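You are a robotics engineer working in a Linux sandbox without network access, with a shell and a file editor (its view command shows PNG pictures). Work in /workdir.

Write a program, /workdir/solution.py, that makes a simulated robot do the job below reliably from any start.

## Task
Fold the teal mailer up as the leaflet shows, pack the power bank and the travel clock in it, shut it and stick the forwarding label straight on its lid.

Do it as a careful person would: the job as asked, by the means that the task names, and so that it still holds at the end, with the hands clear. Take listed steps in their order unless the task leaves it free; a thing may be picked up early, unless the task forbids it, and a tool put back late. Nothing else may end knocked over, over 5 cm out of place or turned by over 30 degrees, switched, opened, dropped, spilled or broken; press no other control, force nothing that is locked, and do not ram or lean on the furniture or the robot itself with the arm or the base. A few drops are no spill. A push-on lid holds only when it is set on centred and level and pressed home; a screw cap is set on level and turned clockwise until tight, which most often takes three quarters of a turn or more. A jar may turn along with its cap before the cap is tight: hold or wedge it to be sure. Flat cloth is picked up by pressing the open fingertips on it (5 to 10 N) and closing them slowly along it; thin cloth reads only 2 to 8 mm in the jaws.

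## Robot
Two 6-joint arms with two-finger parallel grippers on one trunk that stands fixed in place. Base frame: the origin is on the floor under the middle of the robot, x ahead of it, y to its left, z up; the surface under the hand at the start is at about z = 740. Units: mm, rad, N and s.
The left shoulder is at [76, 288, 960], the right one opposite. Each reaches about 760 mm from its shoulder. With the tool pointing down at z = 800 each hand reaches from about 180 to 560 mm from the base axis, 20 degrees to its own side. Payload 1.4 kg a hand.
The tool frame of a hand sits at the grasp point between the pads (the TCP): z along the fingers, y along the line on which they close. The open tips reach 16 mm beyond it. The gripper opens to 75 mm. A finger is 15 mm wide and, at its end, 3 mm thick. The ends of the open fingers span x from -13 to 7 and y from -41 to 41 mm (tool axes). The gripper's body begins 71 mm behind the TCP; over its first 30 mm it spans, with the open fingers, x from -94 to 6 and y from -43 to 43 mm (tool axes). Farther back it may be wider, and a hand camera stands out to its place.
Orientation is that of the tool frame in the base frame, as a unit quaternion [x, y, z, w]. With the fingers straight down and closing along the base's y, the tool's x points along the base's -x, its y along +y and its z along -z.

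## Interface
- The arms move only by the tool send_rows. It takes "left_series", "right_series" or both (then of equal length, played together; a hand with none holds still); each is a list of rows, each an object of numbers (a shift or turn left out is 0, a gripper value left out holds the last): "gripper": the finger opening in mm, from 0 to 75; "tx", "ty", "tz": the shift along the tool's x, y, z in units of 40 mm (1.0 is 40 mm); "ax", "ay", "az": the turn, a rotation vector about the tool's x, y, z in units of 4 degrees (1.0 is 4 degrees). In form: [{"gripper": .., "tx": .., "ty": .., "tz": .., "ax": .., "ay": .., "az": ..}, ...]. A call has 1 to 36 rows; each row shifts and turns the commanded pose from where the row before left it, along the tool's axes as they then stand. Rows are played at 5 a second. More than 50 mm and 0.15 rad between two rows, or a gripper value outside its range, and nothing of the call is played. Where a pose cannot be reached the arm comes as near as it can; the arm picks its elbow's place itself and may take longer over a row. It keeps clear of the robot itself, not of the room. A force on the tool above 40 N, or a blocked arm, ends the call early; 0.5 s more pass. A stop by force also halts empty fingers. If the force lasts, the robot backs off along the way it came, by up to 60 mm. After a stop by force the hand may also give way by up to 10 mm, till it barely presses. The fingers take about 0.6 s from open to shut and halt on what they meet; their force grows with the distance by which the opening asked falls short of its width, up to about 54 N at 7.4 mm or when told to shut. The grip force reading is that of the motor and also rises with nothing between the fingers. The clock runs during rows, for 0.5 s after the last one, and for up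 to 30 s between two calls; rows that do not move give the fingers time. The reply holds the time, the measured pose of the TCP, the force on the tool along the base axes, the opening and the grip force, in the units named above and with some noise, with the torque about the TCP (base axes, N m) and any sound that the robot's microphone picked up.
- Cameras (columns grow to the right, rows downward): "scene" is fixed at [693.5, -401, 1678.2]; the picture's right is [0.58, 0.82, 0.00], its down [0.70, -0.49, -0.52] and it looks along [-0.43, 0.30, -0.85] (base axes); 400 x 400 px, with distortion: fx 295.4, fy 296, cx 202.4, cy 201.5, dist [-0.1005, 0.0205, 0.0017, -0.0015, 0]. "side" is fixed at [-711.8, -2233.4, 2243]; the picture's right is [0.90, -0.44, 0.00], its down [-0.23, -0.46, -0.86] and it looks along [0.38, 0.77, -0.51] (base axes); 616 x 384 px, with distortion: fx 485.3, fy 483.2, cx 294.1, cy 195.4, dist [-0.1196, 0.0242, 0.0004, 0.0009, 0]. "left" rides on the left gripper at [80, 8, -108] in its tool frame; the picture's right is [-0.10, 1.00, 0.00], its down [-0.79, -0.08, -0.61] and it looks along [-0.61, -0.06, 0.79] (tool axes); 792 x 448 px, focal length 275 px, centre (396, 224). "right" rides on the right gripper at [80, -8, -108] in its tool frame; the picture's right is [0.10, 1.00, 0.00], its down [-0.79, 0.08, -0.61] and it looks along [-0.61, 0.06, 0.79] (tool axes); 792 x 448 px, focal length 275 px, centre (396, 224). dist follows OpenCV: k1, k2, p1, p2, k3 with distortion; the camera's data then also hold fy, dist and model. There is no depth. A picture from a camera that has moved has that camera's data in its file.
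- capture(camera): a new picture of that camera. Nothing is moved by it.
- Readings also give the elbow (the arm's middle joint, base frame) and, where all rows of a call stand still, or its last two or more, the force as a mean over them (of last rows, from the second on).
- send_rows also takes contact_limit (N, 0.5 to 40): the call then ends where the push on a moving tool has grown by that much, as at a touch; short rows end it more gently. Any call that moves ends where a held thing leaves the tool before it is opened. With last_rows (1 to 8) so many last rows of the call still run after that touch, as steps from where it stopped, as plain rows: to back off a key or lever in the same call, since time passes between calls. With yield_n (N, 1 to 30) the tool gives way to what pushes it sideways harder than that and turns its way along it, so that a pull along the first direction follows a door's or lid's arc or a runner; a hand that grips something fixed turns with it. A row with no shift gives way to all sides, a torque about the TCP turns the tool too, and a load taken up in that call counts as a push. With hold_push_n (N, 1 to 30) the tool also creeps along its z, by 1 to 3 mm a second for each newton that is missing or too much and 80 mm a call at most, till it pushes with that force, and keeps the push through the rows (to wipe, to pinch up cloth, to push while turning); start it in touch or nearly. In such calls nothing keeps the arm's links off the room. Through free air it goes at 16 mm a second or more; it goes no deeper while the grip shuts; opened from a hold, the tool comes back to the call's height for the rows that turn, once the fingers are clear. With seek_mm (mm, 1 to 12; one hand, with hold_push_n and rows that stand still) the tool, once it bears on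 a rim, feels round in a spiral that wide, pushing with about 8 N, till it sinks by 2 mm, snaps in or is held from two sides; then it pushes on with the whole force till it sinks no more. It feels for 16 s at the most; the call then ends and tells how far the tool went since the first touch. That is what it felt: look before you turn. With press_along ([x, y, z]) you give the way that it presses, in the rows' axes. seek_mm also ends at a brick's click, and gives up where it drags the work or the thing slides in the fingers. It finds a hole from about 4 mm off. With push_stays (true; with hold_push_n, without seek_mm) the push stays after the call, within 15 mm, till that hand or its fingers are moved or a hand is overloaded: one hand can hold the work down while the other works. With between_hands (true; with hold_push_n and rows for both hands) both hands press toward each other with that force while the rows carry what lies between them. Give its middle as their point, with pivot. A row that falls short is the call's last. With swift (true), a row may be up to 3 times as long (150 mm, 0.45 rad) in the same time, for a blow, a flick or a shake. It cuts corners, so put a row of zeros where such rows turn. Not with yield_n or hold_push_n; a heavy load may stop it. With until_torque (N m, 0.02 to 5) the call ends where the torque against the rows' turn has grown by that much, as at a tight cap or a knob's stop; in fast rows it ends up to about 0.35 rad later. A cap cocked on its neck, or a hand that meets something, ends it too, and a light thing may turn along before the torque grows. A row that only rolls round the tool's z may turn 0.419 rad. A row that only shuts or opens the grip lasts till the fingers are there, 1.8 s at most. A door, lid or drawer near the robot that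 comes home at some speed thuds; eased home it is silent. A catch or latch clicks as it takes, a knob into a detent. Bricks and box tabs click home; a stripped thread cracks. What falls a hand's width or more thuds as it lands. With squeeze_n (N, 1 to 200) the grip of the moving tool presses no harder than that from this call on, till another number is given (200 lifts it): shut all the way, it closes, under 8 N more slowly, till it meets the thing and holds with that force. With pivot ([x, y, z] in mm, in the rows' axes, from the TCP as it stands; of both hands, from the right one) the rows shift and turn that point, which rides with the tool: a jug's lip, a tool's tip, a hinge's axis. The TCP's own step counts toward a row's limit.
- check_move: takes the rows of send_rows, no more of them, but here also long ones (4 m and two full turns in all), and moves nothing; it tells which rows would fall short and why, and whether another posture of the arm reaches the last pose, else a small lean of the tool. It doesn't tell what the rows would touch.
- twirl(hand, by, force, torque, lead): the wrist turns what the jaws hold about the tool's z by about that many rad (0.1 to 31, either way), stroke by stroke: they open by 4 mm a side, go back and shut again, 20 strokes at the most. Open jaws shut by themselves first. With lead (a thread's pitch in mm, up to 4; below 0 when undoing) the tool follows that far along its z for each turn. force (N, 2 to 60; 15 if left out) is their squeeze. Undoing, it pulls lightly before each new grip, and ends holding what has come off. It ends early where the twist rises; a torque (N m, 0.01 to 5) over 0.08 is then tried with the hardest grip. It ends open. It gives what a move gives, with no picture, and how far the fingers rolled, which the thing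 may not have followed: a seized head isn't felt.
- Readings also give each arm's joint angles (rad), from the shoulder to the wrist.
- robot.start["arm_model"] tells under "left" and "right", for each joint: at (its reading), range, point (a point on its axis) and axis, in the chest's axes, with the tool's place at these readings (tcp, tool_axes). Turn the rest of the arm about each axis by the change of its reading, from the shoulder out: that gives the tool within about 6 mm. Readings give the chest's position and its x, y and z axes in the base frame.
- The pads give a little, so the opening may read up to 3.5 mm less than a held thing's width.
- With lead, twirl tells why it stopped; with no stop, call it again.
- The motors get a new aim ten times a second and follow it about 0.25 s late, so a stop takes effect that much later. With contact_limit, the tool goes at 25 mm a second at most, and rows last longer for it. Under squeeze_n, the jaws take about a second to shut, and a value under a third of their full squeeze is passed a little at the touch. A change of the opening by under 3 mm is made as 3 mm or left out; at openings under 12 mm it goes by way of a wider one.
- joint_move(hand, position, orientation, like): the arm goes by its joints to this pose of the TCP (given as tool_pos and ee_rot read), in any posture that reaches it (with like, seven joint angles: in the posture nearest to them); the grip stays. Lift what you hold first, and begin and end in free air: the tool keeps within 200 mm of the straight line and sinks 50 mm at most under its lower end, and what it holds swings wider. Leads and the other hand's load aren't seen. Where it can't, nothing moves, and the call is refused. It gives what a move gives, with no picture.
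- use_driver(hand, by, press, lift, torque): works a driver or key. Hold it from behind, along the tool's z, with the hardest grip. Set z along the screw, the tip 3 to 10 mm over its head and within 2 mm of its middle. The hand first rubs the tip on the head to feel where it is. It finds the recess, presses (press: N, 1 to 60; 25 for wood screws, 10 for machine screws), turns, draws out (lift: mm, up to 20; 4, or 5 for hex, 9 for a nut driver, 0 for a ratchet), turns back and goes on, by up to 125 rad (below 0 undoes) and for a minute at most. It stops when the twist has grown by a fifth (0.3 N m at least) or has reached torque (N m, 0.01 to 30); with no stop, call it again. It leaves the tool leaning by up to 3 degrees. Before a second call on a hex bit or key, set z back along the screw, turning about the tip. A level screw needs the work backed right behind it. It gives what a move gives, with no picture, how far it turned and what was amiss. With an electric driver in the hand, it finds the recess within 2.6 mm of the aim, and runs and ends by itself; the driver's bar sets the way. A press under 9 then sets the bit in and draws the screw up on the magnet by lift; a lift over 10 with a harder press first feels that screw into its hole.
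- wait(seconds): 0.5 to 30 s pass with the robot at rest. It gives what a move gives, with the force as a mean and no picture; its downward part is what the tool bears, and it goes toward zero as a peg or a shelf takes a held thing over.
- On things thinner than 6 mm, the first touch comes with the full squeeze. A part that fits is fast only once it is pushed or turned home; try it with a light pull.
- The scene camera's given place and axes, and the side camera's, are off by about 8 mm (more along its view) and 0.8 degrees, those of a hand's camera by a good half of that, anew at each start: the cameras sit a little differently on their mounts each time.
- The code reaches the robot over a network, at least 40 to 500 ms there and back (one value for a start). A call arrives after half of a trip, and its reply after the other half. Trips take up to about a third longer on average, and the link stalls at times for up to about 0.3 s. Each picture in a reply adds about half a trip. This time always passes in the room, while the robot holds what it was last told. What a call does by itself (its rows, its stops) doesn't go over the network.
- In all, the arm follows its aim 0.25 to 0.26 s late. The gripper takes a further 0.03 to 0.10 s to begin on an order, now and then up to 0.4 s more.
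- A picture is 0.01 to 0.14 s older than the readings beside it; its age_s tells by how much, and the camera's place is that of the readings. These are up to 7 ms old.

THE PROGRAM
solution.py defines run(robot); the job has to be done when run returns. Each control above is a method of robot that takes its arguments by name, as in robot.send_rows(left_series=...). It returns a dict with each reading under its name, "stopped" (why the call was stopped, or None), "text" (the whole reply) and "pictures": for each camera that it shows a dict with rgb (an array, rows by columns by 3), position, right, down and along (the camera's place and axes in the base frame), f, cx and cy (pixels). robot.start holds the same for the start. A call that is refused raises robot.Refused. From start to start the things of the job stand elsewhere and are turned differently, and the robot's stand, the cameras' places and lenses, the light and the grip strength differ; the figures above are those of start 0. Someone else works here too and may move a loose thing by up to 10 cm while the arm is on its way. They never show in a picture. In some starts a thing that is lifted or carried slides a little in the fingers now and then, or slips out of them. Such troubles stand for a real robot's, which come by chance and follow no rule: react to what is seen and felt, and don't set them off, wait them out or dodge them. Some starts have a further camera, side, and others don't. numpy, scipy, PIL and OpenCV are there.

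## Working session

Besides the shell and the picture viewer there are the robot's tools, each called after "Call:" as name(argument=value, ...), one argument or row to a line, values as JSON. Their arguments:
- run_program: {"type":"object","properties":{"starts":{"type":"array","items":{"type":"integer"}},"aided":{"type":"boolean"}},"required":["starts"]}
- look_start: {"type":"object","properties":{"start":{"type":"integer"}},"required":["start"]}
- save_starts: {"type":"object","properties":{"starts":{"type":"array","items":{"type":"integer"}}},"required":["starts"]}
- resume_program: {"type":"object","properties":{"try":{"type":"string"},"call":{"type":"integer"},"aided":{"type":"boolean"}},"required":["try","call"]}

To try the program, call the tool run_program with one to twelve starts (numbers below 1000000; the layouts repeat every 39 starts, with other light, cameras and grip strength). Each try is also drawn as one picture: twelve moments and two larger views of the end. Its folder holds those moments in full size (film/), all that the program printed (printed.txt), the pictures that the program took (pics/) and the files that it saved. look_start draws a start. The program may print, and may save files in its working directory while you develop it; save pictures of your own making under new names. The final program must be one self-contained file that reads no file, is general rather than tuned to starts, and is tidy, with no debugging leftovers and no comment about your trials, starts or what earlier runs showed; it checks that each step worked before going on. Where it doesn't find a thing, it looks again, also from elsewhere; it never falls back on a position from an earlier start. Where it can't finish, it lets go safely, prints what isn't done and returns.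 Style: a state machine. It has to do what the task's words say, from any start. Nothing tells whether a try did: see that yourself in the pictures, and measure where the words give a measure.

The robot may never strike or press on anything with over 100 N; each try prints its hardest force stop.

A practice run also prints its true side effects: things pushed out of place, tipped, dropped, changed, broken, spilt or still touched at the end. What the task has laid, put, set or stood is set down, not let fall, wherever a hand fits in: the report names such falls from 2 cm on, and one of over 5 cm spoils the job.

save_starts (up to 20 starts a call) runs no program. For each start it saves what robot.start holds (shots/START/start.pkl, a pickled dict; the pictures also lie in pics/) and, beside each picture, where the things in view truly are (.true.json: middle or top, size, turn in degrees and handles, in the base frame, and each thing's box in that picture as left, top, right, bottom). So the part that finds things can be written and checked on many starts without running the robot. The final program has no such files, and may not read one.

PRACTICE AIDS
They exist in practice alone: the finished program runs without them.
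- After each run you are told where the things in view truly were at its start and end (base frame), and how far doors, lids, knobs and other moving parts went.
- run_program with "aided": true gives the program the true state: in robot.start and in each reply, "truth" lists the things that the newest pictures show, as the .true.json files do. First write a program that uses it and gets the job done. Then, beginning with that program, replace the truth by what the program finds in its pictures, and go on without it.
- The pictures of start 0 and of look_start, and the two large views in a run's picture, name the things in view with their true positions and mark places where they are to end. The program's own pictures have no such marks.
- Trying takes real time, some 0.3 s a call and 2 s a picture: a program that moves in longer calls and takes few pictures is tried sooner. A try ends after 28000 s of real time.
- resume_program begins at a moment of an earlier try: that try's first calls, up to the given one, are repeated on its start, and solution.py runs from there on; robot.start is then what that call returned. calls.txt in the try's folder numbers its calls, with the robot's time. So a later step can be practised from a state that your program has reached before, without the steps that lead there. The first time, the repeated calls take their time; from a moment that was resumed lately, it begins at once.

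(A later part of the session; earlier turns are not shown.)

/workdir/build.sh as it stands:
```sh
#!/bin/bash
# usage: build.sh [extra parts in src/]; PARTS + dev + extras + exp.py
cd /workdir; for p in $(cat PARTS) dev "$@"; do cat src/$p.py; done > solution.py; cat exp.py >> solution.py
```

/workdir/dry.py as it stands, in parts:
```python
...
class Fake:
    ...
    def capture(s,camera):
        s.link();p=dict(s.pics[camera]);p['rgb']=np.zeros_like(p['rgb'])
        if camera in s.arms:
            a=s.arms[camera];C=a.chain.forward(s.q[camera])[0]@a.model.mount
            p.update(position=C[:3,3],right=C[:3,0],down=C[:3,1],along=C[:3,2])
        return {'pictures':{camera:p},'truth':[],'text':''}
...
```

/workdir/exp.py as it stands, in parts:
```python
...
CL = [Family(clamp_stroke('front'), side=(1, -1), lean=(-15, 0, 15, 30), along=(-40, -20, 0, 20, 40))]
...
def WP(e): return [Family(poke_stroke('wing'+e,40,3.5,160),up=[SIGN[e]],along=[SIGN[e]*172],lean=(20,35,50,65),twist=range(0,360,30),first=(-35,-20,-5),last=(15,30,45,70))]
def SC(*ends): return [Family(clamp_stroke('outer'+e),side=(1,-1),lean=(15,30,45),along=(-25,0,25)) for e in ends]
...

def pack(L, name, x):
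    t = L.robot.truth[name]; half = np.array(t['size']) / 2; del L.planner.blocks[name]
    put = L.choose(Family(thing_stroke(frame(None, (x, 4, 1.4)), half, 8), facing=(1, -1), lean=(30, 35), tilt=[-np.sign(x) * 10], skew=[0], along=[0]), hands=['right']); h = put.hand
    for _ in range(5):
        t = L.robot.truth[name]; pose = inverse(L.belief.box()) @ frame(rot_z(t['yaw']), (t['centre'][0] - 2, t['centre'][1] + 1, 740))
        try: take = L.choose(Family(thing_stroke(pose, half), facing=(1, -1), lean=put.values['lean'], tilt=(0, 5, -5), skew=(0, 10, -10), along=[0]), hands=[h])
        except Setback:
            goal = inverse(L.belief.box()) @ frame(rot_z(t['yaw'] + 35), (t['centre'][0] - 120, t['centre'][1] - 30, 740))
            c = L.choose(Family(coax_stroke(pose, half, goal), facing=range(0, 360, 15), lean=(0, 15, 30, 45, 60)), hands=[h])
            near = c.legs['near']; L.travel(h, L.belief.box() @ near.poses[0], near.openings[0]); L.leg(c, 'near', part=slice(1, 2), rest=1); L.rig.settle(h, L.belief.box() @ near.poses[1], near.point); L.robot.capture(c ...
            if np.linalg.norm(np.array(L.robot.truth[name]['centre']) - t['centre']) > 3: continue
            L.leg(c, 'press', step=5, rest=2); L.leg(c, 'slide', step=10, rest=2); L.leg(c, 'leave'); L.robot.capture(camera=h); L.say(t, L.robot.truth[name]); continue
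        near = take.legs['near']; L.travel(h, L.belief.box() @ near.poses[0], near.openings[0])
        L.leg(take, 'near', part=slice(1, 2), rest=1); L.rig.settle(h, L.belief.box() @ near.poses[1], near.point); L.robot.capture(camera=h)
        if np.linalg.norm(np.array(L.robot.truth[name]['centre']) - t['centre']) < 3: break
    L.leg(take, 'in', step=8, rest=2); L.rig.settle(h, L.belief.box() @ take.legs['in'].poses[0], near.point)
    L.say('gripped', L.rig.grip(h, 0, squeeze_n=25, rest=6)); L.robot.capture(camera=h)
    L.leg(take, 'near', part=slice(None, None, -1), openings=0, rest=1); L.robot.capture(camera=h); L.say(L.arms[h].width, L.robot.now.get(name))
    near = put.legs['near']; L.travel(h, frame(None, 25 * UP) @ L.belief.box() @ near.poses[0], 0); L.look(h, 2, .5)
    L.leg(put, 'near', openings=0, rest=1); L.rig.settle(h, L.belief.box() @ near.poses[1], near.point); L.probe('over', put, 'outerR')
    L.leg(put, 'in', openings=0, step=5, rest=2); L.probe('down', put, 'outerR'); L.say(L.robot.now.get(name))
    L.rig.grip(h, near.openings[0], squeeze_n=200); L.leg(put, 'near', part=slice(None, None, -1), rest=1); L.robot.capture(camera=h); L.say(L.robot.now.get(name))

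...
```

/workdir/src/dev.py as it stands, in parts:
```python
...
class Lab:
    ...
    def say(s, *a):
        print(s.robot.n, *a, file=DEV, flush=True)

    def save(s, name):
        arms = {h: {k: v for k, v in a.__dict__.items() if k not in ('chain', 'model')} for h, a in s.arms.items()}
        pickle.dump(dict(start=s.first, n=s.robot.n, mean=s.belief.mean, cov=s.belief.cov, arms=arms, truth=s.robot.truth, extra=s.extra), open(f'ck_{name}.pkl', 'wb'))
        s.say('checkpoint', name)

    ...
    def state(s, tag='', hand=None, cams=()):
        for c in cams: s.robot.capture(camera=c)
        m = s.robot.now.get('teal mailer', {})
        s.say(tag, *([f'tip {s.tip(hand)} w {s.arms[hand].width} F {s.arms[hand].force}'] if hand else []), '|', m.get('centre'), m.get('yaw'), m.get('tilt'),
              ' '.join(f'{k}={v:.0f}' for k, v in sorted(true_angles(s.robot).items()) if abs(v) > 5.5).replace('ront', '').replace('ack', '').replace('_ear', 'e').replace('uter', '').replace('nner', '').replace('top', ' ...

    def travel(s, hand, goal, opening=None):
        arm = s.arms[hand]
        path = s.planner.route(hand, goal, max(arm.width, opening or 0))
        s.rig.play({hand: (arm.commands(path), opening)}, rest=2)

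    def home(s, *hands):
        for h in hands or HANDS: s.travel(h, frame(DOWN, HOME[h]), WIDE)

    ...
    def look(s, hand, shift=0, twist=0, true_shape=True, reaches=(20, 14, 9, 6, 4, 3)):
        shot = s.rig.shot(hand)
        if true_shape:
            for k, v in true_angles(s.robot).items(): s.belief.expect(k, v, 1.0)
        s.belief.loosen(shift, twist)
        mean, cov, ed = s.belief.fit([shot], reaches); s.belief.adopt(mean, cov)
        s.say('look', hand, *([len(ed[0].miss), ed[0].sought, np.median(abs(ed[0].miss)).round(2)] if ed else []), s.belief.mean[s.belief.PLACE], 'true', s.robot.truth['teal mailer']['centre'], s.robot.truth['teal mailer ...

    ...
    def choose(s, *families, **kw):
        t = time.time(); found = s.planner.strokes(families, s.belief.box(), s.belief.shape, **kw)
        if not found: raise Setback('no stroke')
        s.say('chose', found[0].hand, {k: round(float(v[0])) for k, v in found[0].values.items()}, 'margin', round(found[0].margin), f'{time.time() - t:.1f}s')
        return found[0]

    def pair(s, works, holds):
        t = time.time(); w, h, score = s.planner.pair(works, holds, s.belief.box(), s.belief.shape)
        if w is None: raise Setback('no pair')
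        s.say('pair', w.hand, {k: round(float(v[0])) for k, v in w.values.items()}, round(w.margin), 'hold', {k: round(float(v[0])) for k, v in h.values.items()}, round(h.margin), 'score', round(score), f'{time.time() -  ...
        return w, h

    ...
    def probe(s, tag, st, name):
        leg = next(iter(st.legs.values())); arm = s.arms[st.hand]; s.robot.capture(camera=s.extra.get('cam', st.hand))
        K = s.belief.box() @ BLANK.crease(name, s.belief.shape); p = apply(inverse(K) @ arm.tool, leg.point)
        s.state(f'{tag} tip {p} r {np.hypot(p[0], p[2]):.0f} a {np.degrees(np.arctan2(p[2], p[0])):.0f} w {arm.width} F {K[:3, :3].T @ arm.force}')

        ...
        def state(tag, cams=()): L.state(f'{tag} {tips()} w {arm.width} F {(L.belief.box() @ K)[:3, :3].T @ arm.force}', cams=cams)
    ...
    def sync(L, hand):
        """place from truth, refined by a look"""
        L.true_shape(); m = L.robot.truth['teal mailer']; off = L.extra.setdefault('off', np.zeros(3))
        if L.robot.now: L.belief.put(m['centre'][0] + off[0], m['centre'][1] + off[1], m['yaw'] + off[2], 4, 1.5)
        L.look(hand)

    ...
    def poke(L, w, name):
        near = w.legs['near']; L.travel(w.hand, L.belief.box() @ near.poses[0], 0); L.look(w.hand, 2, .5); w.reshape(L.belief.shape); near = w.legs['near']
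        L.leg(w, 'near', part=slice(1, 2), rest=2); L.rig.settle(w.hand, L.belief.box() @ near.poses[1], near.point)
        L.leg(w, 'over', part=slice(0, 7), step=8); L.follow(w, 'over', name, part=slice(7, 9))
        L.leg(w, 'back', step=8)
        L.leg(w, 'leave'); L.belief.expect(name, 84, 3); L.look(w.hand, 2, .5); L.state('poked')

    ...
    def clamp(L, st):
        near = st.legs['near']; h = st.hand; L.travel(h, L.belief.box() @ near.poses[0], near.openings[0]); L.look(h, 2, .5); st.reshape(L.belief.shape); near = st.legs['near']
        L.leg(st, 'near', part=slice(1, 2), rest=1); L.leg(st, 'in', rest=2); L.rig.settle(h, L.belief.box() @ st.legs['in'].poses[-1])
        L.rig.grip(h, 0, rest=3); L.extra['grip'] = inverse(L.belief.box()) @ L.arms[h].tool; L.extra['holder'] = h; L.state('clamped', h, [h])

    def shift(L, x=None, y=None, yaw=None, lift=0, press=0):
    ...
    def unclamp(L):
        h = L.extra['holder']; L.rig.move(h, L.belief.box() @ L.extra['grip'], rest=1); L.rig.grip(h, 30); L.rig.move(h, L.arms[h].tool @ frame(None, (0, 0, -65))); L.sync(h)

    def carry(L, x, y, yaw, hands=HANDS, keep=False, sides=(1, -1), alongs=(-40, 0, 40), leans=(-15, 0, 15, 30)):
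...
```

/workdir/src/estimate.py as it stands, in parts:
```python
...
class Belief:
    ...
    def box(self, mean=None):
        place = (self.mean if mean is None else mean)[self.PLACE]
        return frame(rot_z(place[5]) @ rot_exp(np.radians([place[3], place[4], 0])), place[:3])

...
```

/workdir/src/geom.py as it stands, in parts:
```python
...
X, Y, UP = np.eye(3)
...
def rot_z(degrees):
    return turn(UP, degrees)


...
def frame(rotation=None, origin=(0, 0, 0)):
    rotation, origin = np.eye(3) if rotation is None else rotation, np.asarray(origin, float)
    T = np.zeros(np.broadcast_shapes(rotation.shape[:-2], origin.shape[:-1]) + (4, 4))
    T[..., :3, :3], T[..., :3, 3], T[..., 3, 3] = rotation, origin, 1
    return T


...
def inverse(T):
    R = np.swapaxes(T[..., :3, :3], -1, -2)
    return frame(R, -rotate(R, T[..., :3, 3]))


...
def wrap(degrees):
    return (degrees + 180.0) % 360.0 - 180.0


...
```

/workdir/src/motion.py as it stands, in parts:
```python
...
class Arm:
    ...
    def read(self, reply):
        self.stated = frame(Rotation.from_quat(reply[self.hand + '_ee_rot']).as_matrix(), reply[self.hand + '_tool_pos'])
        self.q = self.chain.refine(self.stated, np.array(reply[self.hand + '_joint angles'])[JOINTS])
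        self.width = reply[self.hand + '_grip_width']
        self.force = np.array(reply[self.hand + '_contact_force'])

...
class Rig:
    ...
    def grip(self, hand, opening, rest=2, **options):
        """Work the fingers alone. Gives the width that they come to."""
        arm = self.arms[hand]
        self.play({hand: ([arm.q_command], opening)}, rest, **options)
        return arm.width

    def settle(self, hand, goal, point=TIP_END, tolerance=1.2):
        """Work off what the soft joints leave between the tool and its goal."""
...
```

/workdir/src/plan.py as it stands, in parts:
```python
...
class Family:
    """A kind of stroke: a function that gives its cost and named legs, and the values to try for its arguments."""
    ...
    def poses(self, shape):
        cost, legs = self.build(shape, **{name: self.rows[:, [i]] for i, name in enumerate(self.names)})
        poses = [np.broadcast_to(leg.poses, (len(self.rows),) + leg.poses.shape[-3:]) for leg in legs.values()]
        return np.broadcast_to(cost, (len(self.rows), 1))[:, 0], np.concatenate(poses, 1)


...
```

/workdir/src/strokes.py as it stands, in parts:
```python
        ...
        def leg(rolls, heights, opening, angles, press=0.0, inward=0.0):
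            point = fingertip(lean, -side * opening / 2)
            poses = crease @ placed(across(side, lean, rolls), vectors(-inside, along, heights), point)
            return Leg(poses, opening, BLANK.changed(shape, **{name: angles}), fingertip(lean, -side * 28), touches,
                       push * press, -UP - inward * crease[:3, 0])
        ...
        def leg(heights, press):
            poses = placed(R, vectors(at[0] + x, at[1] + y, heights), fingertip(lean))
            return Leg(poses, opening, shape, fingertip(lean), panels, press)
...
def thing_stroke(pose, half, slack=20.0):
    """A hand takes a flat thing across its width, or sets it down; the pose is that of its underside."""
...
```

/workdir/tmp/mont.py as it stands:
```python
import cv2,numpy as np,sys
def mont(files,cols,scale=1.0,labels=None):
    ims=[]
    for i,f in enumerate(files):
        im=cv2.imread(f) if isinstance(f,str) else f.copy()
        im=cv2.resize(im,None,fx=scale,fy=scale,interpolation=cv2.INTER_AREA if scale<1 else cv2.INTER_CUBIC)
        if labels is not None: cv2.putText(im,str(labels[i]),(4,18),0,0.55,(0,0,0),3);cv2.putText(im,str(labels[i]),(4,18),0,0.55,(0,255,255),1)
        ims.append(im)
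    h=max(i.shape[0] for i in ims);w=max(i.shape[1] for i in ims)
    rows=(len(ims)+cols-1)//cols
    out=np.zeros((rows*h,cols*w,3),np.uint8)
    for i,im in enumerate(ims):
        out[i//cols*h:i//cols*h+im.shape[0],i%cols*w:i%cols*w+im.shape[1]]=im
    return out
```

```bash
cd /workdir; cat src/edges.py src/estimate.py; cat last.sh; cat tmp/lay.py
```

```text
# ---------------------------------------------------------------- pictures

class View:
    """A picture with its lens, and the colour measures that tell card, table and gripper apart."""

    def __init__(self, picture):
        self.rgb = np.asarray(picture['rgb'])[..., :3]
        self.focal = np.array([picture['f'], picture.get('fy', picture['f'])], float)
        self.centre = np.array([picture['cx'], picture['cy']], float) - 0.5
        axes = np.array([picture['right'], picture['down'], picture['along']], float).T
        self.stated = frame(orthonormal(axes), picture['position'])
        if 'dist' in picture:
            K = np.array([[self.focal[0], 0, self.centre[0]], [0, self.focal[1], self.centre[1]], [0, 0, 1]])
            self.rgb = cv2.undistort(np.ascontiguousarray(self.rgb), K, np.array(picture['dist'], float))
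        smooth = cv2.GaussianBlur(self.rgb.astype(np.float32), (0, 0), 0.7)
        r, g, b = smooth[..., 0], smooth[..., 1], smooth[..., 2]
        self.teal = (g - r) / (g + r + 20)
        self.wood = (r - b) / (r + b + 40)
        self.red, self.green = r.copy(), g.copy()
        self.size = np.array(self.rgb.shape[1::-1])

    def project(self, points):
        """Pixels of points given in the camera's frame."""
        return points[..., :2] / np.maximum(points[..., 2:], 1.0) * self.focal + self.centre

    def rays(self, pixels):
        flat = (np.asarray(pixels, float) - self.centre) / self.focal
        return np.concatenate([flat, np.ones_like(flat[..., :1])], -1)

    def inside(self, pixels, margin=3):
        return ((pixels >= margin) & (pixels < self.size - margin)).all(-1)


def sample(image, pixels):
    """Values of an image at a two-dimensional array of pixels."""
    pixels = np.clip(pixels, -1e4, 1e4).astype(np.float32)
    return cv2.remap(image, pixels[..., 0], pixels[..., 1], cv2.INTER_LINEAR, borderMode=cv2.BORDER_REPLICATE)


def peaks(strength, offsets):
    """Place and height of each row's highest peak, to a fraction of a step."""
    rows = np.arange(len(strength))
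    k = np.clip(strength.argmax(1), 1, strength.shape[1] - 2)
    a, b, c = strength[rows, k - 1], strength[rows, k], strength[rows, k + 1]
    shift = np.clip(0.5 * (a - c) / np.minimum(a - 2 * b + c, -1e-6), -1, 1)
    return offsets[k] + shift * (offsets[1] - offsets[0]), b


def fingertip_pixels(views):
    """The two open fingertips in a hand's pictures: the only things that stay dark in all of them."""
    liveliness = [2.0 * v.rgb.max(-1) - v.rgb.min(-1) for v in views]
    image = cv2.GaussianBlur(np.percentile(liveliness, 70, axis=0).astype(np.float32), (0, 0), 0.6)
    image = cv2.resize(image[140:260, 270:522], None, fx=4, fy=4, interpolation=cv2.INTER_LINEAR)
    tips = []
    for start in (0, 504):
        half = image[:, start:start + 504]
        dark, bright = np.percentile(half[-60:], 10), np.median(half[:160])
        count, labels, stats, _ = cv2.connectedComponentsWithStats((half < (dark + bright) / 2).astype(np.uint8))
        if count < 2:
            return None
        rows, columns = np.nonzero(labels == 1 + stats[1:, cv2.CC_STAT_AREA].argmax())
        cap = rows < rows.min() + 8
        tips.append(((columns[cap].mean() + start + 0.5) / 4 + 269.5, rows.min() / 4 + 139.5))
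    return np.array(tips)


# ---------------------------------------------------------------- what is believed about arms and mailer

TIP = np.array([6.0, 39.2, 15.0])


class Shot:
    """A hand camera's picture with the motor angles at which it was taken."""

    def __init__(self, hand, view, q, load, lean, slack=1.0):
        self.hand, self.view, self.q, self.load, self.lean, self.slack = hand, view, q, load, lean, slack
        self.camera = None


class Edges:
    """Places in one picture at which edges of the card were found."""

    def __init__(self, shot, points, owner, normal, found, weight, sought):
        self.shot, self.points, self.owner, self.normal = shot, points, owner, normal
        self.found, self.weight, self.sought = found, weight, sought
        self.miss = np.zeros(len(points))


class Belief:
    """One Gaussian over both arms' error terms, the mailer's place and its crease angles."""
    ARM = {'left': slice(0, ArmModel.SIZE), 'right': slice(ArmModel.SIZE, 2 * ArmModel.SIZE)}
    PLACE = slice(2 * ArmModel.SIZE, 2 * ArmModel.SIZE + 6)
    SHAPE = slice(PLACE.stop, PLACE.stop + BLANK.count)
    SIZE = SHAPE.stop
    WOBBLE = np.array([0.7, 0.7, 0.7, 0.2, 0.2, 0.2])

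    def __init__(self, models):
        self.models = models
        self.mean = np.r_[ArmModel.MEAN, ArmModel.MEAN, 400, 0, TABLE_Z + CARD / 2, 0, 0, -90, np.zeros(BLANK.count)]
        self.cov = np.diag(np.r_[ArmModel.SPREAD, ArmModel.SPREAD, 30, 30, 0.05, 0.02, 0.02, 8,
                                 np.full(BLANK.count, 0.02)] ** 2)

    def box(self, mean=None):
        place = (self.mean if mean is None else mean)[self.PLACE]
        return frame(rot_z(place[5]) @ rot_exp(np.radians([place[3], place[4], 0])), place[:3])

    @property
    def shape(self):
        return self.mean[self.SHAPE]

    def angle(self, name):
        return self.shape[BLANK.index[name]]

    def doubt(self, name):
        i = self.SHAPE.start + BLANK.index[name]
        return np.sqrt(self.cov[i, i])

    def reset(self, i, value, spread):
        self.cov[i, :] = self.cov[:, i] = 0
        self.cov[i, i], self.mean[i] = spread ** 2, value

    def expect(self, name, angle, spread):
        self.reset(self.SHAPE.start + BLANK.index[name], angle, spread)

    def put(self, x, y, yaw, shift, twist):
        for k, value, spread in ((0, x, shift), (1, y, shift), (5, yaw, twist)):
            self.reset(self.PLACE.start + k, value, spread)

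    def loosen(self, shift, twist):
        for k, spread in ((0, shift), (1, shift), (5, twist)):
            self.cov[self.PLACE.start + k, self.PLACE.start + k] += spread ** 2

    def publish(self):
        for hand in HANDS:
            self.models[hand].terms = self.mean[self.ARM[hand]].copy()

    def see_fingertips(self, hand, view, pixels):
        """Fix the camera's place on the hand from where it sees the open fingertips."""
        model, part = self.models[hand], self.ARM[hand]
        tips = np.array([TIP * (1, -1, 1), TIP])

        def pixels_at(terms):
            return view.project(apply(inverse(model.true_mount(terms)), tips)).ravel()
        mean = self.mean.copy()
        for _ in range(4):
            now = pixels_at(mean[part])
            H = np.zeros((4, self.SIZE))
            for k in range(24, 30):
                H[:, part.start + k] = (pixels_at(mean[part] + 0.01 * np.eye(ArmModel.SIZE)[k]) - now) / 0.01
            gain = self.cov @ H.T @ np.linalg.inv(H @ self.cov @ H.T + 0.3 ** 2 * np.eye(4))
            mean = self.mean + gain @ (pixels.ravel() - now + H @ (mean - self.mean))
        if np.abs(pixels_at(mean[part]) - pixels.ravel()).max() > 1.5:
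            return False
        self.mean, self.cov = mean, self.cov - gain @ H @ self.cov
        self.publish()
        return True

    def camera(self, shot, mean, wobble):
        C, J = self.models[shot.hand].camera(mean[self.ARM[shot.hand]], shot.q, shot.load, shot.lean)
        return frame(rot_exp(np.radians(wobble[3:])) @ C[:3, :3], C[:3, 3] + wobble[:3]), J

    def find_edges(self, shot, C, mean, reach):
        """Seek the card's outline across each edge that the camera should see, within reach pixels."""
        view, frames = shot.view, BLANK.frames(mean[self.SHAPE])
        to_camera = inverse(C) @ self.box(mean)
        eye = inverse(to_camera)[:3, 3]
        R, t = frames[BLANK.owner, :3, :3], frames[BLANK.owner, :3, 3]
        middle, along, outward = (np.einsum('nij,nj->ni', R, v) for v in (BLANK.edge, BLANK.along, BLANK.outward))
        middle, face = middle + t, R[:, :, 2]
        sight = middle - eye
        distance = np.linalg.norm(sight, axis=1)
        across = cross(along, sight)
        across /= np.linalg.norm(across, axis=1)[:, None] + 1e-9
        across *= np.where((across * outward).sum(1) < 0, -1, 1)[:, None]
        lift = np.sign((across * face).sum(1)) * CARD / 2
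        rim = middle + lift[:, None] * face
        seen = apply(to_camera, rim)
        pixels = view.project(seen)
        keep = (seen[:, 2] > 20) & view.inside(pixels, 6) & (np.abs((along * sight).sum(1)) < 0.97 * distance)
        step = (distance / view.focal[0])[:, None] * across
        hits = BLANK.cast(frames, eye, middle - 0.5 * outward)
        keep &= ~(hits < 1 - 4.0 / distance).any(0)
        for pixels_out in (2.0, 5.0):
            keep &= ~np.isfinite(BLANK.cast(frames, eye, rim + pixels_out * step)).any(0)
        chosen = np.flatnonzero(keep)
        if len(chosen) < 5:
            return None
        pixels = pixels[chosen]
        tangent = view.project(apply(to_camera, (rim + along)[chosen])) - pixels
        normal = np.c_[tangent[:, 1], -tangent[:, 0]] / (np.linalg.norm(tangent, axis=1)[:, None] + 1e-9)
        normal *= np.sign(((view.project(apply(to_camera, (rim + step)[chosen])) - pixels) * normal).sum(1))[:, None]
        offsets = np.arange(-reach - 4, reach + 4.01, 0.5)
        line = pixels[:, None] + offsets[None, :, None] * normal[:, None]
        teal, wood, red = sample(view.teal, line), sample(view.wood, line), sample(view.red, line)
        rise = (red[:, 9:-7] - red[:, 7:-9]) * ((teal[:, :-16] > 0.12) & (wood[:, 16:] > 0.08))
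        offsets = offsets[8:-8]
        shift, height = peaks(rise * np.exp(-(offsets / reach) ** 2 / 4), offsets)
        good = height > 4
        points = BLANK.edge[chosen] + lift[chosen, None] * (0, 0, 1)
        return Edges(shot, points[good], BLANK.owner[chosen][good], normal[good],
                     (pixels + shift[:, None] * normal)[good], np.ones(good.sum()), len(chosen))

    def linearise(self, edges, C, camera_jacobian, mean):
        """Pixel misses of the found edges, and their change with the state and with the picture's wobble."""
        view, box = edges.shot.view, self.box(mean)
        frames = box @ BLANK.frames(mean[self.SHAPE])
        world = np.einsum('nij,nj->ni', frames[edges.owner, :3, :3], edges.points) + frames[edges.owner, :3, 3]
        seen = apply(inverse(C), world)
        seen[:, 2] = np.maximum(seen[:, 2], 5.0)
        edges.miss = ((edges.found - view.project(seen)) * edges.normal).sum(1)
        scaled = edges.normal * view.focal / seen[:, 2:]
        pull = np.c_[scaled, -(scaled * seen[:, :2]).sum(1) / seen[:, 2]] @ C[:3, :3].T
        by_camera = -np.c_[pull, cross(world - C[:3, 3], pull)]
        J = np.zeros((len(world), self.SIZE))
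        J[:, self.ARM[edges.shot.hand]] = by_camera @ camera_jacobian
        box_axes = np.c_[box[:3, :2], (0, 0, 1)]
        J[:, self.PLACE] = np.c_[pull, np.radians(cross(world - box[:3, 3], pull) @ box_axes)]
        axes = np.einsum('kij,kj->ki', frames[:, :3, :3], BLANK.axis)
        pivots = np.einsum('kij,kj->ki', frames[:, :3, :3], BLANK.pivot) + frames[:, :3, 3]
        swing = cross(world, pull) @ axes.T - pull @ cross(axes, pivots).T
        J[:, self.SHAPE] = np.radians(swing) * BLANK.carries[:, edges.owner].T
        J[:, self.SHAPE.start] = 0
        return J, by_camera * np.r_[1, 1, 1, np.radians([1, 1, 1])]

    def fit(self, shots, reaches=(14, 9, 6, 4, 3), start=None):
        """Fit the pictures. Gives the mean, covariance and edges; the belief itself is left as it is."""
        size = self.SIZE + 6 * len(shots)
        prior = np.r_[self.mean, np.zeros(size - self.SIZE)]
        knowledge = np.zeros((size, size))
        knowledge[:self.SIZE, :self.SIZE] = np.linalg.inv(self.cov)
        wobbles = [slice(self.SIZE + 6 * i, self.SIZE + 6 * i + 6) for i in range(len(shots))]
        for shot, part in zip(shots, wobbles):
            knowledge[part, part] = np.diag((shot.slack * self.WOBBLE) ** -2)
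        x = prior.copy()
        if start is not None:
            x[:self.SIZE] = start
        for reach in reaches:
            found = [self.find_edges(shot, self.camera(shot, x, x[part])[0], x, reach)
                     for shot, part in zip(shots, wobbles)]
            for _ in range(3):
                H, g = knowledge.copy(), knowledge @ (prior - x)
                for shot, part, edges in zip(shots, wobbles, found):
                    shot.camera, camera_jacobian = self.camera(shot, x, x[part])
                    if edges is None or not len(edges.points):
                        continue
                    J = np.zeros((len(edges.points), size))
                    J[:, :self.SIZE], J[:, part] = self.linearise(edges, shot.camera, camera_jacobian, x)
                    noise = 0.3 * reach
                    weight = edges.weight / noise ** 2 / (1 + (edges.miss / noise) ** 2)
                    H += J.T @ (J * weight[:, None])
                    g += J.T @ (edges.miss * weight)
                x = x + np.linalg.solve(H, g)
        return x[:self.SIZE], np.linalg.inv(H)[:self.SIZE, :self.SIZE], [e for e in found if e is not None]

    def adopt(self, mean, cov):
        self.mean, self.cov = mean.copy(), (cov + cov.T) / 2
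        self.publish()
#!/bin/bash
cd /workdir/runs; d=$(ls -d [0-9]* | tail -1); echo $d; cat $d/dev.txt | cut -c1-${1:-260} | tail -${2:-80}
from lib import *
import time
st=pickle.load(open('/workdir/shots/3/start.pkl','rb'));A={h:Arm(h,st) for h in HANDS}
B=Belief({h:A[h].model for h in HANDS});P=Planner(A,B)
FLAT=np.zeros(BLANK.count)
def box(x,y,yaw): return frame(rot_z(yaw),(x,y,TABLE_Z+CARD/2))
def show(s): return s.hand[0]+' '+' '.join(f'{k}={v[0]:.0f}' for k,v in s.values.items())+f' m={s.margin:.0f} s={s.score:.0f}'
def nm(i): return 'tip' if i%18<7 and i<36 else 'fin' if i<36 else 'palm' if i<48 else 'cyl' if i<53 else 'cam' if i<60 else 'wrist' if i<65 else 'arm'
def explain(s,bx):
    arm=A[s.hand]
    for n,leg in s.legs.items():
        q,spare=arm.model.solve(bx@leg.poses,exact=False);balls=Bulk.centres(arm.model.links(q),leg.openings)
        card=BLANK.gaps(bx@BLANK.frames(leg.shape),balls)-Bulk.RADII+Bulk.AT_WORK;card[:,leg.touches,:Bulk.FINGERS]=np.inf
        room=P.room_gaps(balls)+Bulk.AT_WORK;i=np.unravel_index(card.argmin(),card.shape);j=np.unravel_index(room.argmin(),room.shape)
        print(f'  {n}: spare {spare.min():.0f}@{spare.argmin()} q{np.degrees(q[spare.argmin()]).round()} card {card.min():.0f}@{i[0]} {BLANK.names[i[1]]} {nm(i[2])} room {room.min():.0f}@{j[0]} {nm(j[1])} body {P.body_gap(balls).min():.0f}')
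def best(fam,bx,shape,hands=HANDS,limit=300):
    out=[]
    cost,poses=fam.poses(shape)
    for h in hands:
        spare=A[h].model.solve(bx@poses,exact=False)[1].min(1);bound=np.minimum(spare,14)-cost
        for r in np.argsort(-bound)[:limit]:
            if out and max(o.score for o in out)>=bound[r]: break
            s=Stroke(fam,r,h,shape);P.rate(s,bx);out.append(s)
    return max(out,key=lambda s:s.score)
```

```bash
cd /workdir; python3 - <<'E'
s=open('exp.py').read()
i=s.index('def pack(')
s=s[:i]+'''def spot(L, name):
    t = L.robot.truth[name]; return inverse(L.belief.box()) @ frame(rot_z(t['yaw']), (t['centre'][0] - 2, t['centre'][1] + 1, 740))

def lift(L, name, half, h, families):
    for _ in range(5):
        t = L.robot.truth[name]; take = None
        for k, values in enumerate(families):
            try: take = L.choose(Family(thing_stroke(spot(L, name), half), **values), hands=[h]); break
            except Setback: pass
        near = take.legs['near']; L.travel(h, L.belief.box() @ near.poses[0], near.openings[0])
        L.leg(take, 'near', part=slice(1, 2), rest=1); L.rig.settle(h, L.belief.box() @ near.poses[1], near.point); L.robot.capture(camera=h)
        if np.linalg.norm(np.array(L.robot.truth[name]['centre']) - t['centre']) < 3: break
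    L.leg(take, 'in', step=8, rest=2); L.rig.settle(h, L.belief.box() @ take.legs['in'].poses[0], near.point)
    L.say('gripped', L.rig.grip(h, 0, squeeze_n=25, rest=6)); L.robot.capture(camera=h)
    L.leg(take, 'near', part=slice(None, None, -1), openings=0, rest=1); L.robot.capture(camera=h); L.say(L.arms[h].width, L.robot.now.get(name))
    return take, k

def lower(L, name, put):
    h = put.hand; near = put.legs['near']; L.travel(h, frame(None, 25 * UP) @ L.belief.box() @ near.poses[0], 0); L.look(h, 2, .5)
    L.leg(put, 'near', openings=0, rest=1); L.rig.settle(h, L.belief.box() @ near.poses[1], near.point); L.probe('over', put, 'outerR')
    L.leg(put, 'in', openings=0, step=5, rest=2); L.probe('down', put, 'outerR'); L.say(L.robot.now.get(name))
    L.rig.grip(h, near.openings[0], squeeze_n=200); L.leg(put, 'near', part=slice(None, None, -1), rest=1); L.robot.capture(camera=h); L.say(L.robot.now.get(name))

def pack(L, name, x):
    t = L.robot.truth[name]; half = np.array(t['size']) / 2; del L.planner.blocks[name]
    put = L.choose(Family(thing_stroke(frame(None, (x, 4, 1.4)), half, 8), facing=(1, -1), lean=(30, 35), tilt=[-np.sign(x) * 10], skew=[0], along=[0]), hands=['right']); h = put.hand
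    direct = dict(facing=(1, -1), lean=put.values['lean'], tilt=(0, 5, -5), skew=(0, 10, -10), along=[0])
    wide = dict(facing=(1, -1), lean=(25, 35, 45), tilt=(0, 5, -5, 10, -10), skew=(0, 10, -10, 18, -18), along=[0, 15, -15])
    take, k = lift(L, name, half, h, [direct, wide])
    if k:
        same = {n: list(v) for n, v in take.values.items()}
        park = L.choose(*[Family(thing_stroke(inverse(L.belief.box()) @ frame(rot_z(yaw), (480, -380, 740)), half), **same) for yaw in range(0, 360, 30) if abs(wrap(2 * (yaw - 90))) < 70], hands=[h])
        lower(L, name, park); lift(L, name, half, h, [direct])
    lower(L, name, put)

def trial(robot):
    L = Lab(robot, '/workdir/runs/070_start34/ck_rolledL.pkl')
    pack(L, 'power bank', -30); pack(L, 'travel clock', 27); L.home('right'); L.look('right', 2, .5); L.state('packed')
    L.robot.truth.pop('power bank'); L.robot.truth.pop('travel clock'); L.save('packed')
'''
open('exp.py','w').write(s)
E
./build.sh; python3 dry.py 34
```

```text
476 chose right {'facing': -1, 'lean': 35, 'tilt': 10, 'skew': 0, 'along': 0} margin 11 0.0s
476 chose right {'facing': -1, 'lean': 35, 'tilt': 5, 'skew': 10, 'along': 0} margin 10 0.0s
502 chose right {'facing': -1, 'lean': 35, 'tilt': -10, 'skew': 0, 'along': 0} margin 12 0.0s
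502 chose right {'facing': 1, 'lean': 35, 'tilt': 0, 'skew': 0, 'along': 0} margin 16 0.0s
dry done, clock 88
```

Call:
resume_program(
  try="070_start34",
  call=476,
  aided=true,
)

```text
start 34: the program ran to its end; ended at 1093 s after 80 calls; force stops 0; side effects: none; picture: runs/074_start34/film.png
truly, at the start (base frame, mm): teal mailer middle [417.0, -26.0, 741.0], turned -120.0 degrees; power bank middle [588.0, -297.0, 748.0], turned -177.0 degrees; teal mailer inside top [420.0, -28.0, 743.0], turned -120.0 degrees; travel clock middle [507.0, -442.0, 749.0], turned -10.0 degrees; forwarding label middle [557.0, 295.0, 815.0], turned -127.0 degrees; teal mailer right inner wall middle [323.0, -190.0, 741.0], turned to 0.0 degrees (shut 90.0, open 0.0); teal mailer right wall top middle [340.0, -161.0, 741.0], turned to -0.0 degrees (shut 90.0, open 0.0); teal mailer right outer wall middle [357.0, -130.0, 741.0], turned to -0.0 degrees (shut 90.0, open 0.0); teal mailer right front ear middle [287.0, -78.0, 741.0], turned to -0.0 degrees (shut 90.0, open 0.0); teal mailer front wall middle [341.0, 17.0, 741.0], turned to 0.0 degrees (shut 90.0, open 0.0); teal mailer right back ear middle [437.0, -165.0, 741.0], turned to -0.0 degrees (shut 90.0, open 0.0); teal mailer left front ear middle [396.0, 112.0, 741.0], turned to -0.0 degrees (shut 90.0, open 0.0); teal mailer left outer wall middle [477.0, 78.0, 741.0], turned to -0.0 degrees (shut 90.0, open 0.0); teal mailer back wall middle [493.0, -70.0, 741.0], turned to -0.0 degrees (shut 90.0, open 0.0); teal mailer right lid wing middle [519.0, -200.0, 741.0], turned to 0.0 degrees (shut 90.0, open 0.0); teal mailer left wall top middle [494.0, 108.0, 741.0], turned to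 -0.0 degrees (shut 90.0, open 0.0)
truly, at the end (base frame, mm): teal mailer middle [429.0, 16.0, 741.0], turned -92.0 degrees; power bank middle [430.0, 49.0, 751.0], turned 89.0 degrees; teal mailer inside top [433.0, 16.0, 743.0], turned -92.0 degrees; travel clock middle [434.0, -14.0, 752.0], turned 89.0 degrees; forwarding label middle [557.0, 295.0, 815.0], turned -127.0 degrees; teal mailer left wall top middle [431.0, 101.0, 805.0], turned to 80.9 degrees (shut 90.0, open 0.0); teal mailer left lid wing middle [489.0, 114.0, 860.0], turned to 0.7 degrees (shut 90.0, open 0.0); teal mailer left outer wall middle [431.0, 104.0, 773.0], turned to 89.6 degrees (shut 90.0, open 0.0); teal mailer left inner wall middle [431.0, 97.0, 775.0], turned to 98.4 degrees (shut 90.0, open 0.0); teal mailer right wall top middle [426.0, -70.0, 804.0], turned to 93.6 degrees (shut 90.0, open 0.0); teal mailer right lid wing middle [483.0, -86.0, 860.0], turned to 1.2 degrees (shut 90.0, open 0.0); teal mailer right outer wall middle [426.0, -73.0, 773.0], turned to 89.6 degrees (shut 90.0, open 0.0); teal mailer right inner wall middle [427.0, -66.0, 773.0], turned to 85.7 degrees (shut 90.0, open 0.0); teal mailer front wall middle [372.0, 17.0, 773.0], turned to 89.3 degrees (shut 90.0, open 0.0); teal mailer tuck flap middle [487.0, 14.0, 942.0], turned to -1.1 degrees (shut 90.0, open 0.0); label feeder middle [596.0, 266.0, 777.0], turned -127.0 degrees
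truly, parts that move: teal mailer right inner wall turns from 90 (shut) to 0 (open) degrees: 0 at the start, 0 to 85.7 on the way, 85.7 at the end; teal mailer right wall top turns from 90 (shut) to 0 (open) degrees: -0 at the start, -0 to 93.6 on the way, 93.6 at the end; teal mailer right outer wall turns from 90 (shut) to 0 (open) degrees: -0 at the start, -0 to 89.6 on the way, 89.6 at the end; teal mailer right front ear turns from 90 (shut) to 0 (open) degrees: -0 at the start, -0 to 89.5 on the way, 89.5 at the end; teal mailer front wall turns from 90 (shut) to 0 (open) degrees: 0 at the start, 0 to 89.3 on the way, 89.3 at the end; teal mailer right back ear turns from 90 (shut) to 0 (open) degrees: -0 at the start, -0 to -0 on the way, -0 at the end; teal mailer left front ear turns from 90 (shut) to 0 (open) degrees: -0 at the start, -0 to 89.5 on the way, 89.5 at the end; teal mailer left outer wall turns from 90 (shut) to 0 (open) degrees: -0 at the start, -0 to 89.6 on the way, 89.6 at the end
```

```bash
cd /workdir; ./last.sh 240 60
```

```text
074_start34
476 chose right {'facing': -1, 'lean': 35, 'tilt': 10, 'skew': 0, 'along': 0} margin 11 0.0s
476 chose right {'facing': -1, 'lean': 35, 'tilt': 5, 'skew': 10, 'along': 0} margin 10 0.0s
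482 chose right {'facing': 1, 'lean': 45, 'tilt': 10, 'skew': -18, 'along': -15} margin 10 0.0s
491 gripped 49.3
494 49.1 {'name': 'power bank', 'centre': [628.0, -257.0, 820.0], 'size': [46.0, 88.0, 17.0], 'yaw': 176.0, 'tilt': 2, 'foot_top_z': [810.0, 829.0]}
494 chose right {'facing': 1, 'lean': 45, 'tilt': 10, 'skew': -18, 'along': -15} margin 15 0.0s
496 look right [425.6  16.4 741.4   0.   -0.  -91.9] true [428.0, 16.0, 741.0] -92.0
501 over tip [314.   82.8  34.4] r 316 a 6 w 49.0 F [-0.4  5.  -3.8] | [428.0, 16.0, 741.0] -92.0 0 b=89 f=89 iL=98 iR=86 oL=90 oR=90 tL=81 tR=94
503 down tip [318.4  87.9  21.3] r 319 a 4 w 46.7 F [-1.8 -2.8  7.6] | [428.0, 16.0, 741.0] -92.0 0 b=89 f=89 iL=98 iR=86 oL=90 oR=90 tL=81 tR=94
503 {'name': 'power bank', 'centre': [494.0, -383.0, 761.0], 'size': [46.0, 88.0, 17.0], 'yaw': 47.0, 'tilt': 15, 'foot_top_z': [740.0, 782.0]}
506 {'name': 'power bank', 'centre': [497.0, -380.0, 759.0], 'size': [46.0, 88.0, 17.0], 'yaw': 49.0, 'tilt': 16, 'foot_top_z': [740.0, 779.0]}
506 chose right {'facing': 1, 'lean': 35, 'tilt': 0, 'skew': 0, 'along': 0} margin 17 0.0s
512 gripped 48.5
515 48.5 {'name': 'power bank', 'centre': [497.0, -378.0, 835.0], 'size': [46.0, 88.0, 17.0], 'yaw': 50.0, 'tilt': 16, 'foot_top_z': [817.0, 853.0]}
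517 look right 165 253 0.15 [425.   17.4 741.4   0.   -0.  -92.1] true [428.0, 16.0, 741.0] -92.0
522 over tip [-115.2    4.1   35.2] r 120 a 163 w 48.5 F [ 1.3 -0.1 -3.2] | [428.0, 16.0, 741.0] -92.0 0 b=89 f=89 iL=98 iR=86 oL=90 oR=90 tL=81 tR=94
524 down tip [-112.1    1.7    5. ] r 112 a 177 w 48.5 F [-0.   0.3  2.7] | [428.0, 16.0, 741.0] -92.0 0 b=89 f=89 iL=98 iR=86 oL=90 oR=90 tL=81 tR=94
524 {'name': 'power bank', 'centre': [427.0, 38.0, 764.0], 'size': [46.0, 88.0, 17.0], 'yaw': 89.0, 'tilt': 8, 'foot_top_z': [749.0, 779.0]}
527 {'name': 'power bank', 'centre': [429.0, 45.0, 751.0], 'size': [46.0, 88.0, 17.0], 'yaw': 89.0, 'tilt': 0, 'foot_top_z': [743.0, 760.0]}
527 chose right {'facing': -1, 'lean': 35, 'tilt': -10, 'skew': 0, 'along': 0} margin 11 0.0s
527 chose right {'facing': 1, 'lean': 35, 'tilt': 0, 'skew': 0, 'along': 0} margin 16 0.0s
539 gripped 53.4
542 53.4 {'name': 'travel clock', 'centre': [516.0, -448.0, 827.0], 'size': [54.0, 72.0, 18.0], 'yaw': -13.0, 'tilt': 1, 'foot_top_z': [817.0, 836.0]}
544 look right 183 271 0.26 [426.1  16.4 741.4   0.   -0.  -92.1] true [429.0, 16.0, 741.0] -92.0
549 over tip [-58.3   6.3  40. ] r 71 a 146 w 53.4 F [-3.2  2.7 -2. ] | [429.0, 16.0, 741.0] -92.0 0 b=89 f=89 iL=98 iR=86 oL=90 oR=90 tL=81 tR=94
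551 down tip [-58.7   5.8  12.5] r 60 a 168 w 53.4 F [-1.1 -0.2  1.2] | [429.0, 16.0, 741.0] -92.0 0 b=89 f=89 feR=90 iL=98 iR=86 oL=90 oR=90 tL=81 tR=94
551 {'name': 'travel clock', 'centre': [434.0, -13.0, 762.0], 'size': [54.0, 72.0, 18.0], 'yaw': 88.0, 'tilt': 10, 'foot_top_z': [748.0, 775.0]}
554 {'name': 'travel clock', 'centre': [434.0, -14.0, 752.0], 'size': [54.0, 72.0, 18.0], 'yaw': 89.0, 'tilt': 0, 'foot_top_z': [743.0, 761.0]}
556 look right 331 424 0.27 [427.2  16.2 741.4   0.    0.  -91.8] true [429.0, 16.0, 741.0] -92.0
556 packed | [429.0, 16.0, 741.0] -92.0 0 f=89 iL=98 iR=86 oL=90 oR=90 tL=81 tR=94
556 checkpoint packed
```

```bash
cd /workdir; python3 pics.py -d 074 -c right -n 4 -s 0.8 >/dev/null; ls runs/074_start34/pics | tail -5; cat pics.py | head -40
```

```text
620_right.png
624_right.json
624_right.png
626_right.json
626_right.png
import sys,glob,cv2
sys.path.insert(0,'/workdir/tmp')
from mont import mont
import argparse
a=argparse.ArgumentParser();a.add_argument('-d',default='');a.add_argument('-c',default='');a.add_argument('-n',type=int,default=6);a.add_argument('-s',type=float,default=0.8);a.add_argument('-k',type=int,default=2);a.add_argument('-f',default='');a.add_argument('--crop',default='');a.add_argument('--film',action='store_true')
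a=a.parse_args()
d=sorted(glob.glob('/workdir/runs/'+a.d+'*'))[-1]
fs=sorted(glob.glob(d+('/film/*.png' if a.film else '/pics/*'+a.c+'*.png')),key=lambda f:(len(f.split('/')[-1].split('_')[0]),f))
if a.f: fs=[f for f in fs if f.split('/')[-1].split('_')[0].lstrip('0') in a.f.split(',')]
else: fs=fs[-a.n:]
ims=[cv2.imread(f) for f in fs]
if a.crop: x0,y0,x1,y1=map(int,a.crop.split(','));ims=[i[y0:y1,x0:x1] for i in ims]
cv2.imwrite('/workdir/tmp/a.png',mont(ims,a.k,a.s,[f.split('/')[-1][:-4] for f in fs]));print(d,[f.split('/')[-1] for f in fs])
```

View /workdir/tmp/a.png

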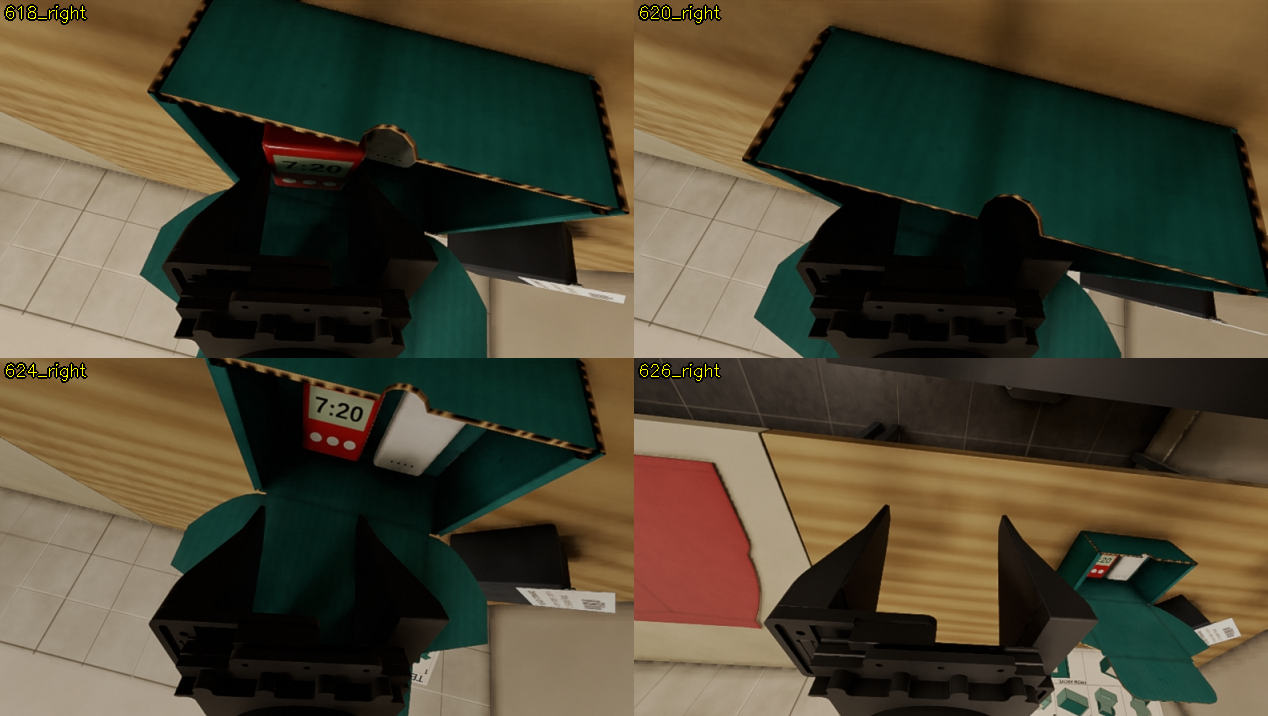

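```bash
cd /workdir
python3 - <<'E'
s=open('exp.py').read()
i=s.index('def trial(')
s=s[:i]+'''def wing(L, e):
    w, h = L.pair(WP(e), SC('R', 'L') + CL); L.clamp(h); L.shift(press=6); L.poke(w, 'wing' + e); L.home(w.hand); L.unclamp(); L.home(h.hand); L.sync(h.hand); L.state('free'); L.save('wing' + e)

def trial(robot):
    L = Lab(robot, '/workdir/runs/074_start34/ck_packed.pkl')
    L.home(L.carry(420, 0, -110)); wing(L, 'R')
    L.home(L.carry(420, 0, -70)); wing(L, 'L')
'''
open('exp.py','w').write(s)
E
./build.sh; python3 dry.py 34
```

```text
570 pair right {'up': 1, 'along': 172, 'lean': 35, 'twist': 270, 'first': -20, 'last': 45} 17 hold {'side': 1, 'lean': 30, 'along': 25} 18 score 12 1.6s
618 pair left {'up': -1, 'along': -172, 'lean': 35, 'twist': 90, 'first': -20, 'last': 45} 18 hold {'side': 1, 'lean': 30, 'along': 40} 13 score 12 2.0s
dry done, clock 147
```

Call:
resume_program(
  try="074_start34",
  call=556,
  aided=true,
)

```text
start 34: the program ran to its end; ended at 1308 s after 113 calls; force stops 0; side effects: none; picture: runs/075_start34/film.png
truly, at the start (base frame, mm): teal mailer middle [417.0, -26.0, 741.0], turned -120.0 degrees; power bank middle [588.0, -297.0, 748.0], turned -177.0 degrees; teal mailer inside top [420.0, -28.0, 743.0], turned -120.0 degrees; travel clock middle [507.0, -442.0, 749.0], turned -10.0 degrees; forwarding label middle [557.0, 295.0, 815.0], turned -127.0 degrees; teal mailer right inner wall middle [323.0, -190.0, 741.0], turned to 0.0 degrees (shut 90.0, open 0.0); teal mailer right wall top middle [340.0, -161.0, 741.0], turned to -0.0 degrees (shut 90.0, open 0.0); teal mailer right outer wall middle [357.0, -130.0, 741.0], turned to -0.0 degrees (shut 90.0, open 0.0); teal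 mailer right front ear middle [287.0, -78.0, 741.0], turned to -0.0 degrees (shut 90.0, open 0.0); teal mailer front wall middle [341.0, 17.0, 741.0], turned to 0.0 degrees (shut 90.0, open 0.0); teal mailer right back ear middle [437.0, -165.0, 741.0], turned to -0.0 degrees (shut 90.0, open 0.0); teal mailer left front ear middle [396.0, 112.0, 741.0], turned to -0.0 degrees (shut 90.0, open 0.0); teal mailer left outer wall middle [477.0, 78.0, 741.0], turned to -0.0 degrees (shut 90.0, open 0.0); teal mailer back wall middle [493.0, -70.0, 741.0], turned to -0.0 degrees (shut 90.0, open 0.0); teal mailer right lid wing middle [519.0, -200.0, 741.0], turned to 0.0 degrees (shut 90.0, open 0.0); teal mailer left wall top middle [494.0, 108.0, 741.0], turned to -0.0 degrees (shut 90.0, open 0.0)
truly, at the end (base frame, mm): teal mailer middle [433.0, 1.0, 741.0], turned -71.0 degrees; power bank middle [422.0, 33.0, 751.0], turned 110.0 degrees; teal mailer inside top [437.0, 3.0, 743.0], turned -71.0 degrees; travel clock middle [449.0, -24.0, 752.0], turned 109.0 degrees; forwarding label middle [557.0, 295.0, 815.0], turned -127.0 degrees; teal mailer left lid wing middle [446.0, 98.0, 862.0], turned to 63.9 degrees (shut 90.0, open 0.0); teal mailer left wall top middle [405.0, 82.0, 805.0], turned to 82.9 degrees (shut 90.0, open 0.0); teal mailer left outer wall middle [404.0, 85.0, 773.0], turned to 89.6 degrees (shut 90.0, open 0.0); teal mailer left inner wall middle [407.0, 78.0, 774.0], turned to 96.3 degrees (shut 90.0, open 0.0); teal mailer right wall top middle [461.0, -79.0, 804.0], turned to 93.1 degrees (shut 90.0, open 0.0); teal mailer right outer wall middle [462.0, -82.0, 773.0], turned to 89.6 degrees (shut 90.0, open 0.0); teal mailer right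 lid wing middle [503.0, -67.0, 862.0], turned to 63.6 degrees (shut 90.0, open 0.0); teal mailer right inner wall middle [460.0, -76.0, 773.0], turned to 86.2 degrees (shut 90.0, open 0.0); teal mailer front wall middle [381.0, -17.0, 773.0], turned to 91.0 degrees (shut 90.0, open 0.0); teal mailer tuck flap middle [505.0, 26.0, 941.0], turned to -0.9 degrees (shut 90.0, open 0.0); teal mailer right back ear middle [491.0, -69.0, 772.0], turned to 89.5 degrees (shut 90.0, open 0.0)
truly, parts that move: teal mailer right inner wall turns from 90 (shut) to 0 (open) degrees: 0 at the start, 0 to 86.2 on the way, 86.2 at the end; teal mailer right wall top turns from 90 (shut) to 0 (open) degrees: -0 at the start, -0 to 93.6 on the way, 93.1 at the end; teal mailer right outer wall turns from 90 (shut) to 0 (open) degrees: -0 at the start, -0 to 89.6 on the way, 89.6 at the end; teal mailer right front ear turns from 90 (shut) to 0 (open) degrees: -0 at the start, -0 to 89.5 on the way, 89.5 at the end; teal mailer front wall turns from 90 (shut) to 0 (open) degrees: 0 at the start, 0 to 91.2 on the way, 91 at the end; teal mailer right back ear turns from 90 (shut) to 0 (open) degrees: -0 at the start, -0 to 89.5 on the way, 89.5 at the end; teal mailer left front ear turns from 90 (shut) to 0 (open) degrees: -0 at the start, -0 to 89.5 on the way, 89.5 at the end; teal mailer left outer wall turns from 90 (shut) to 0 (open) degrees: -0 at the start, -0 to 89.7 on the way, 89.6 at the end
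```

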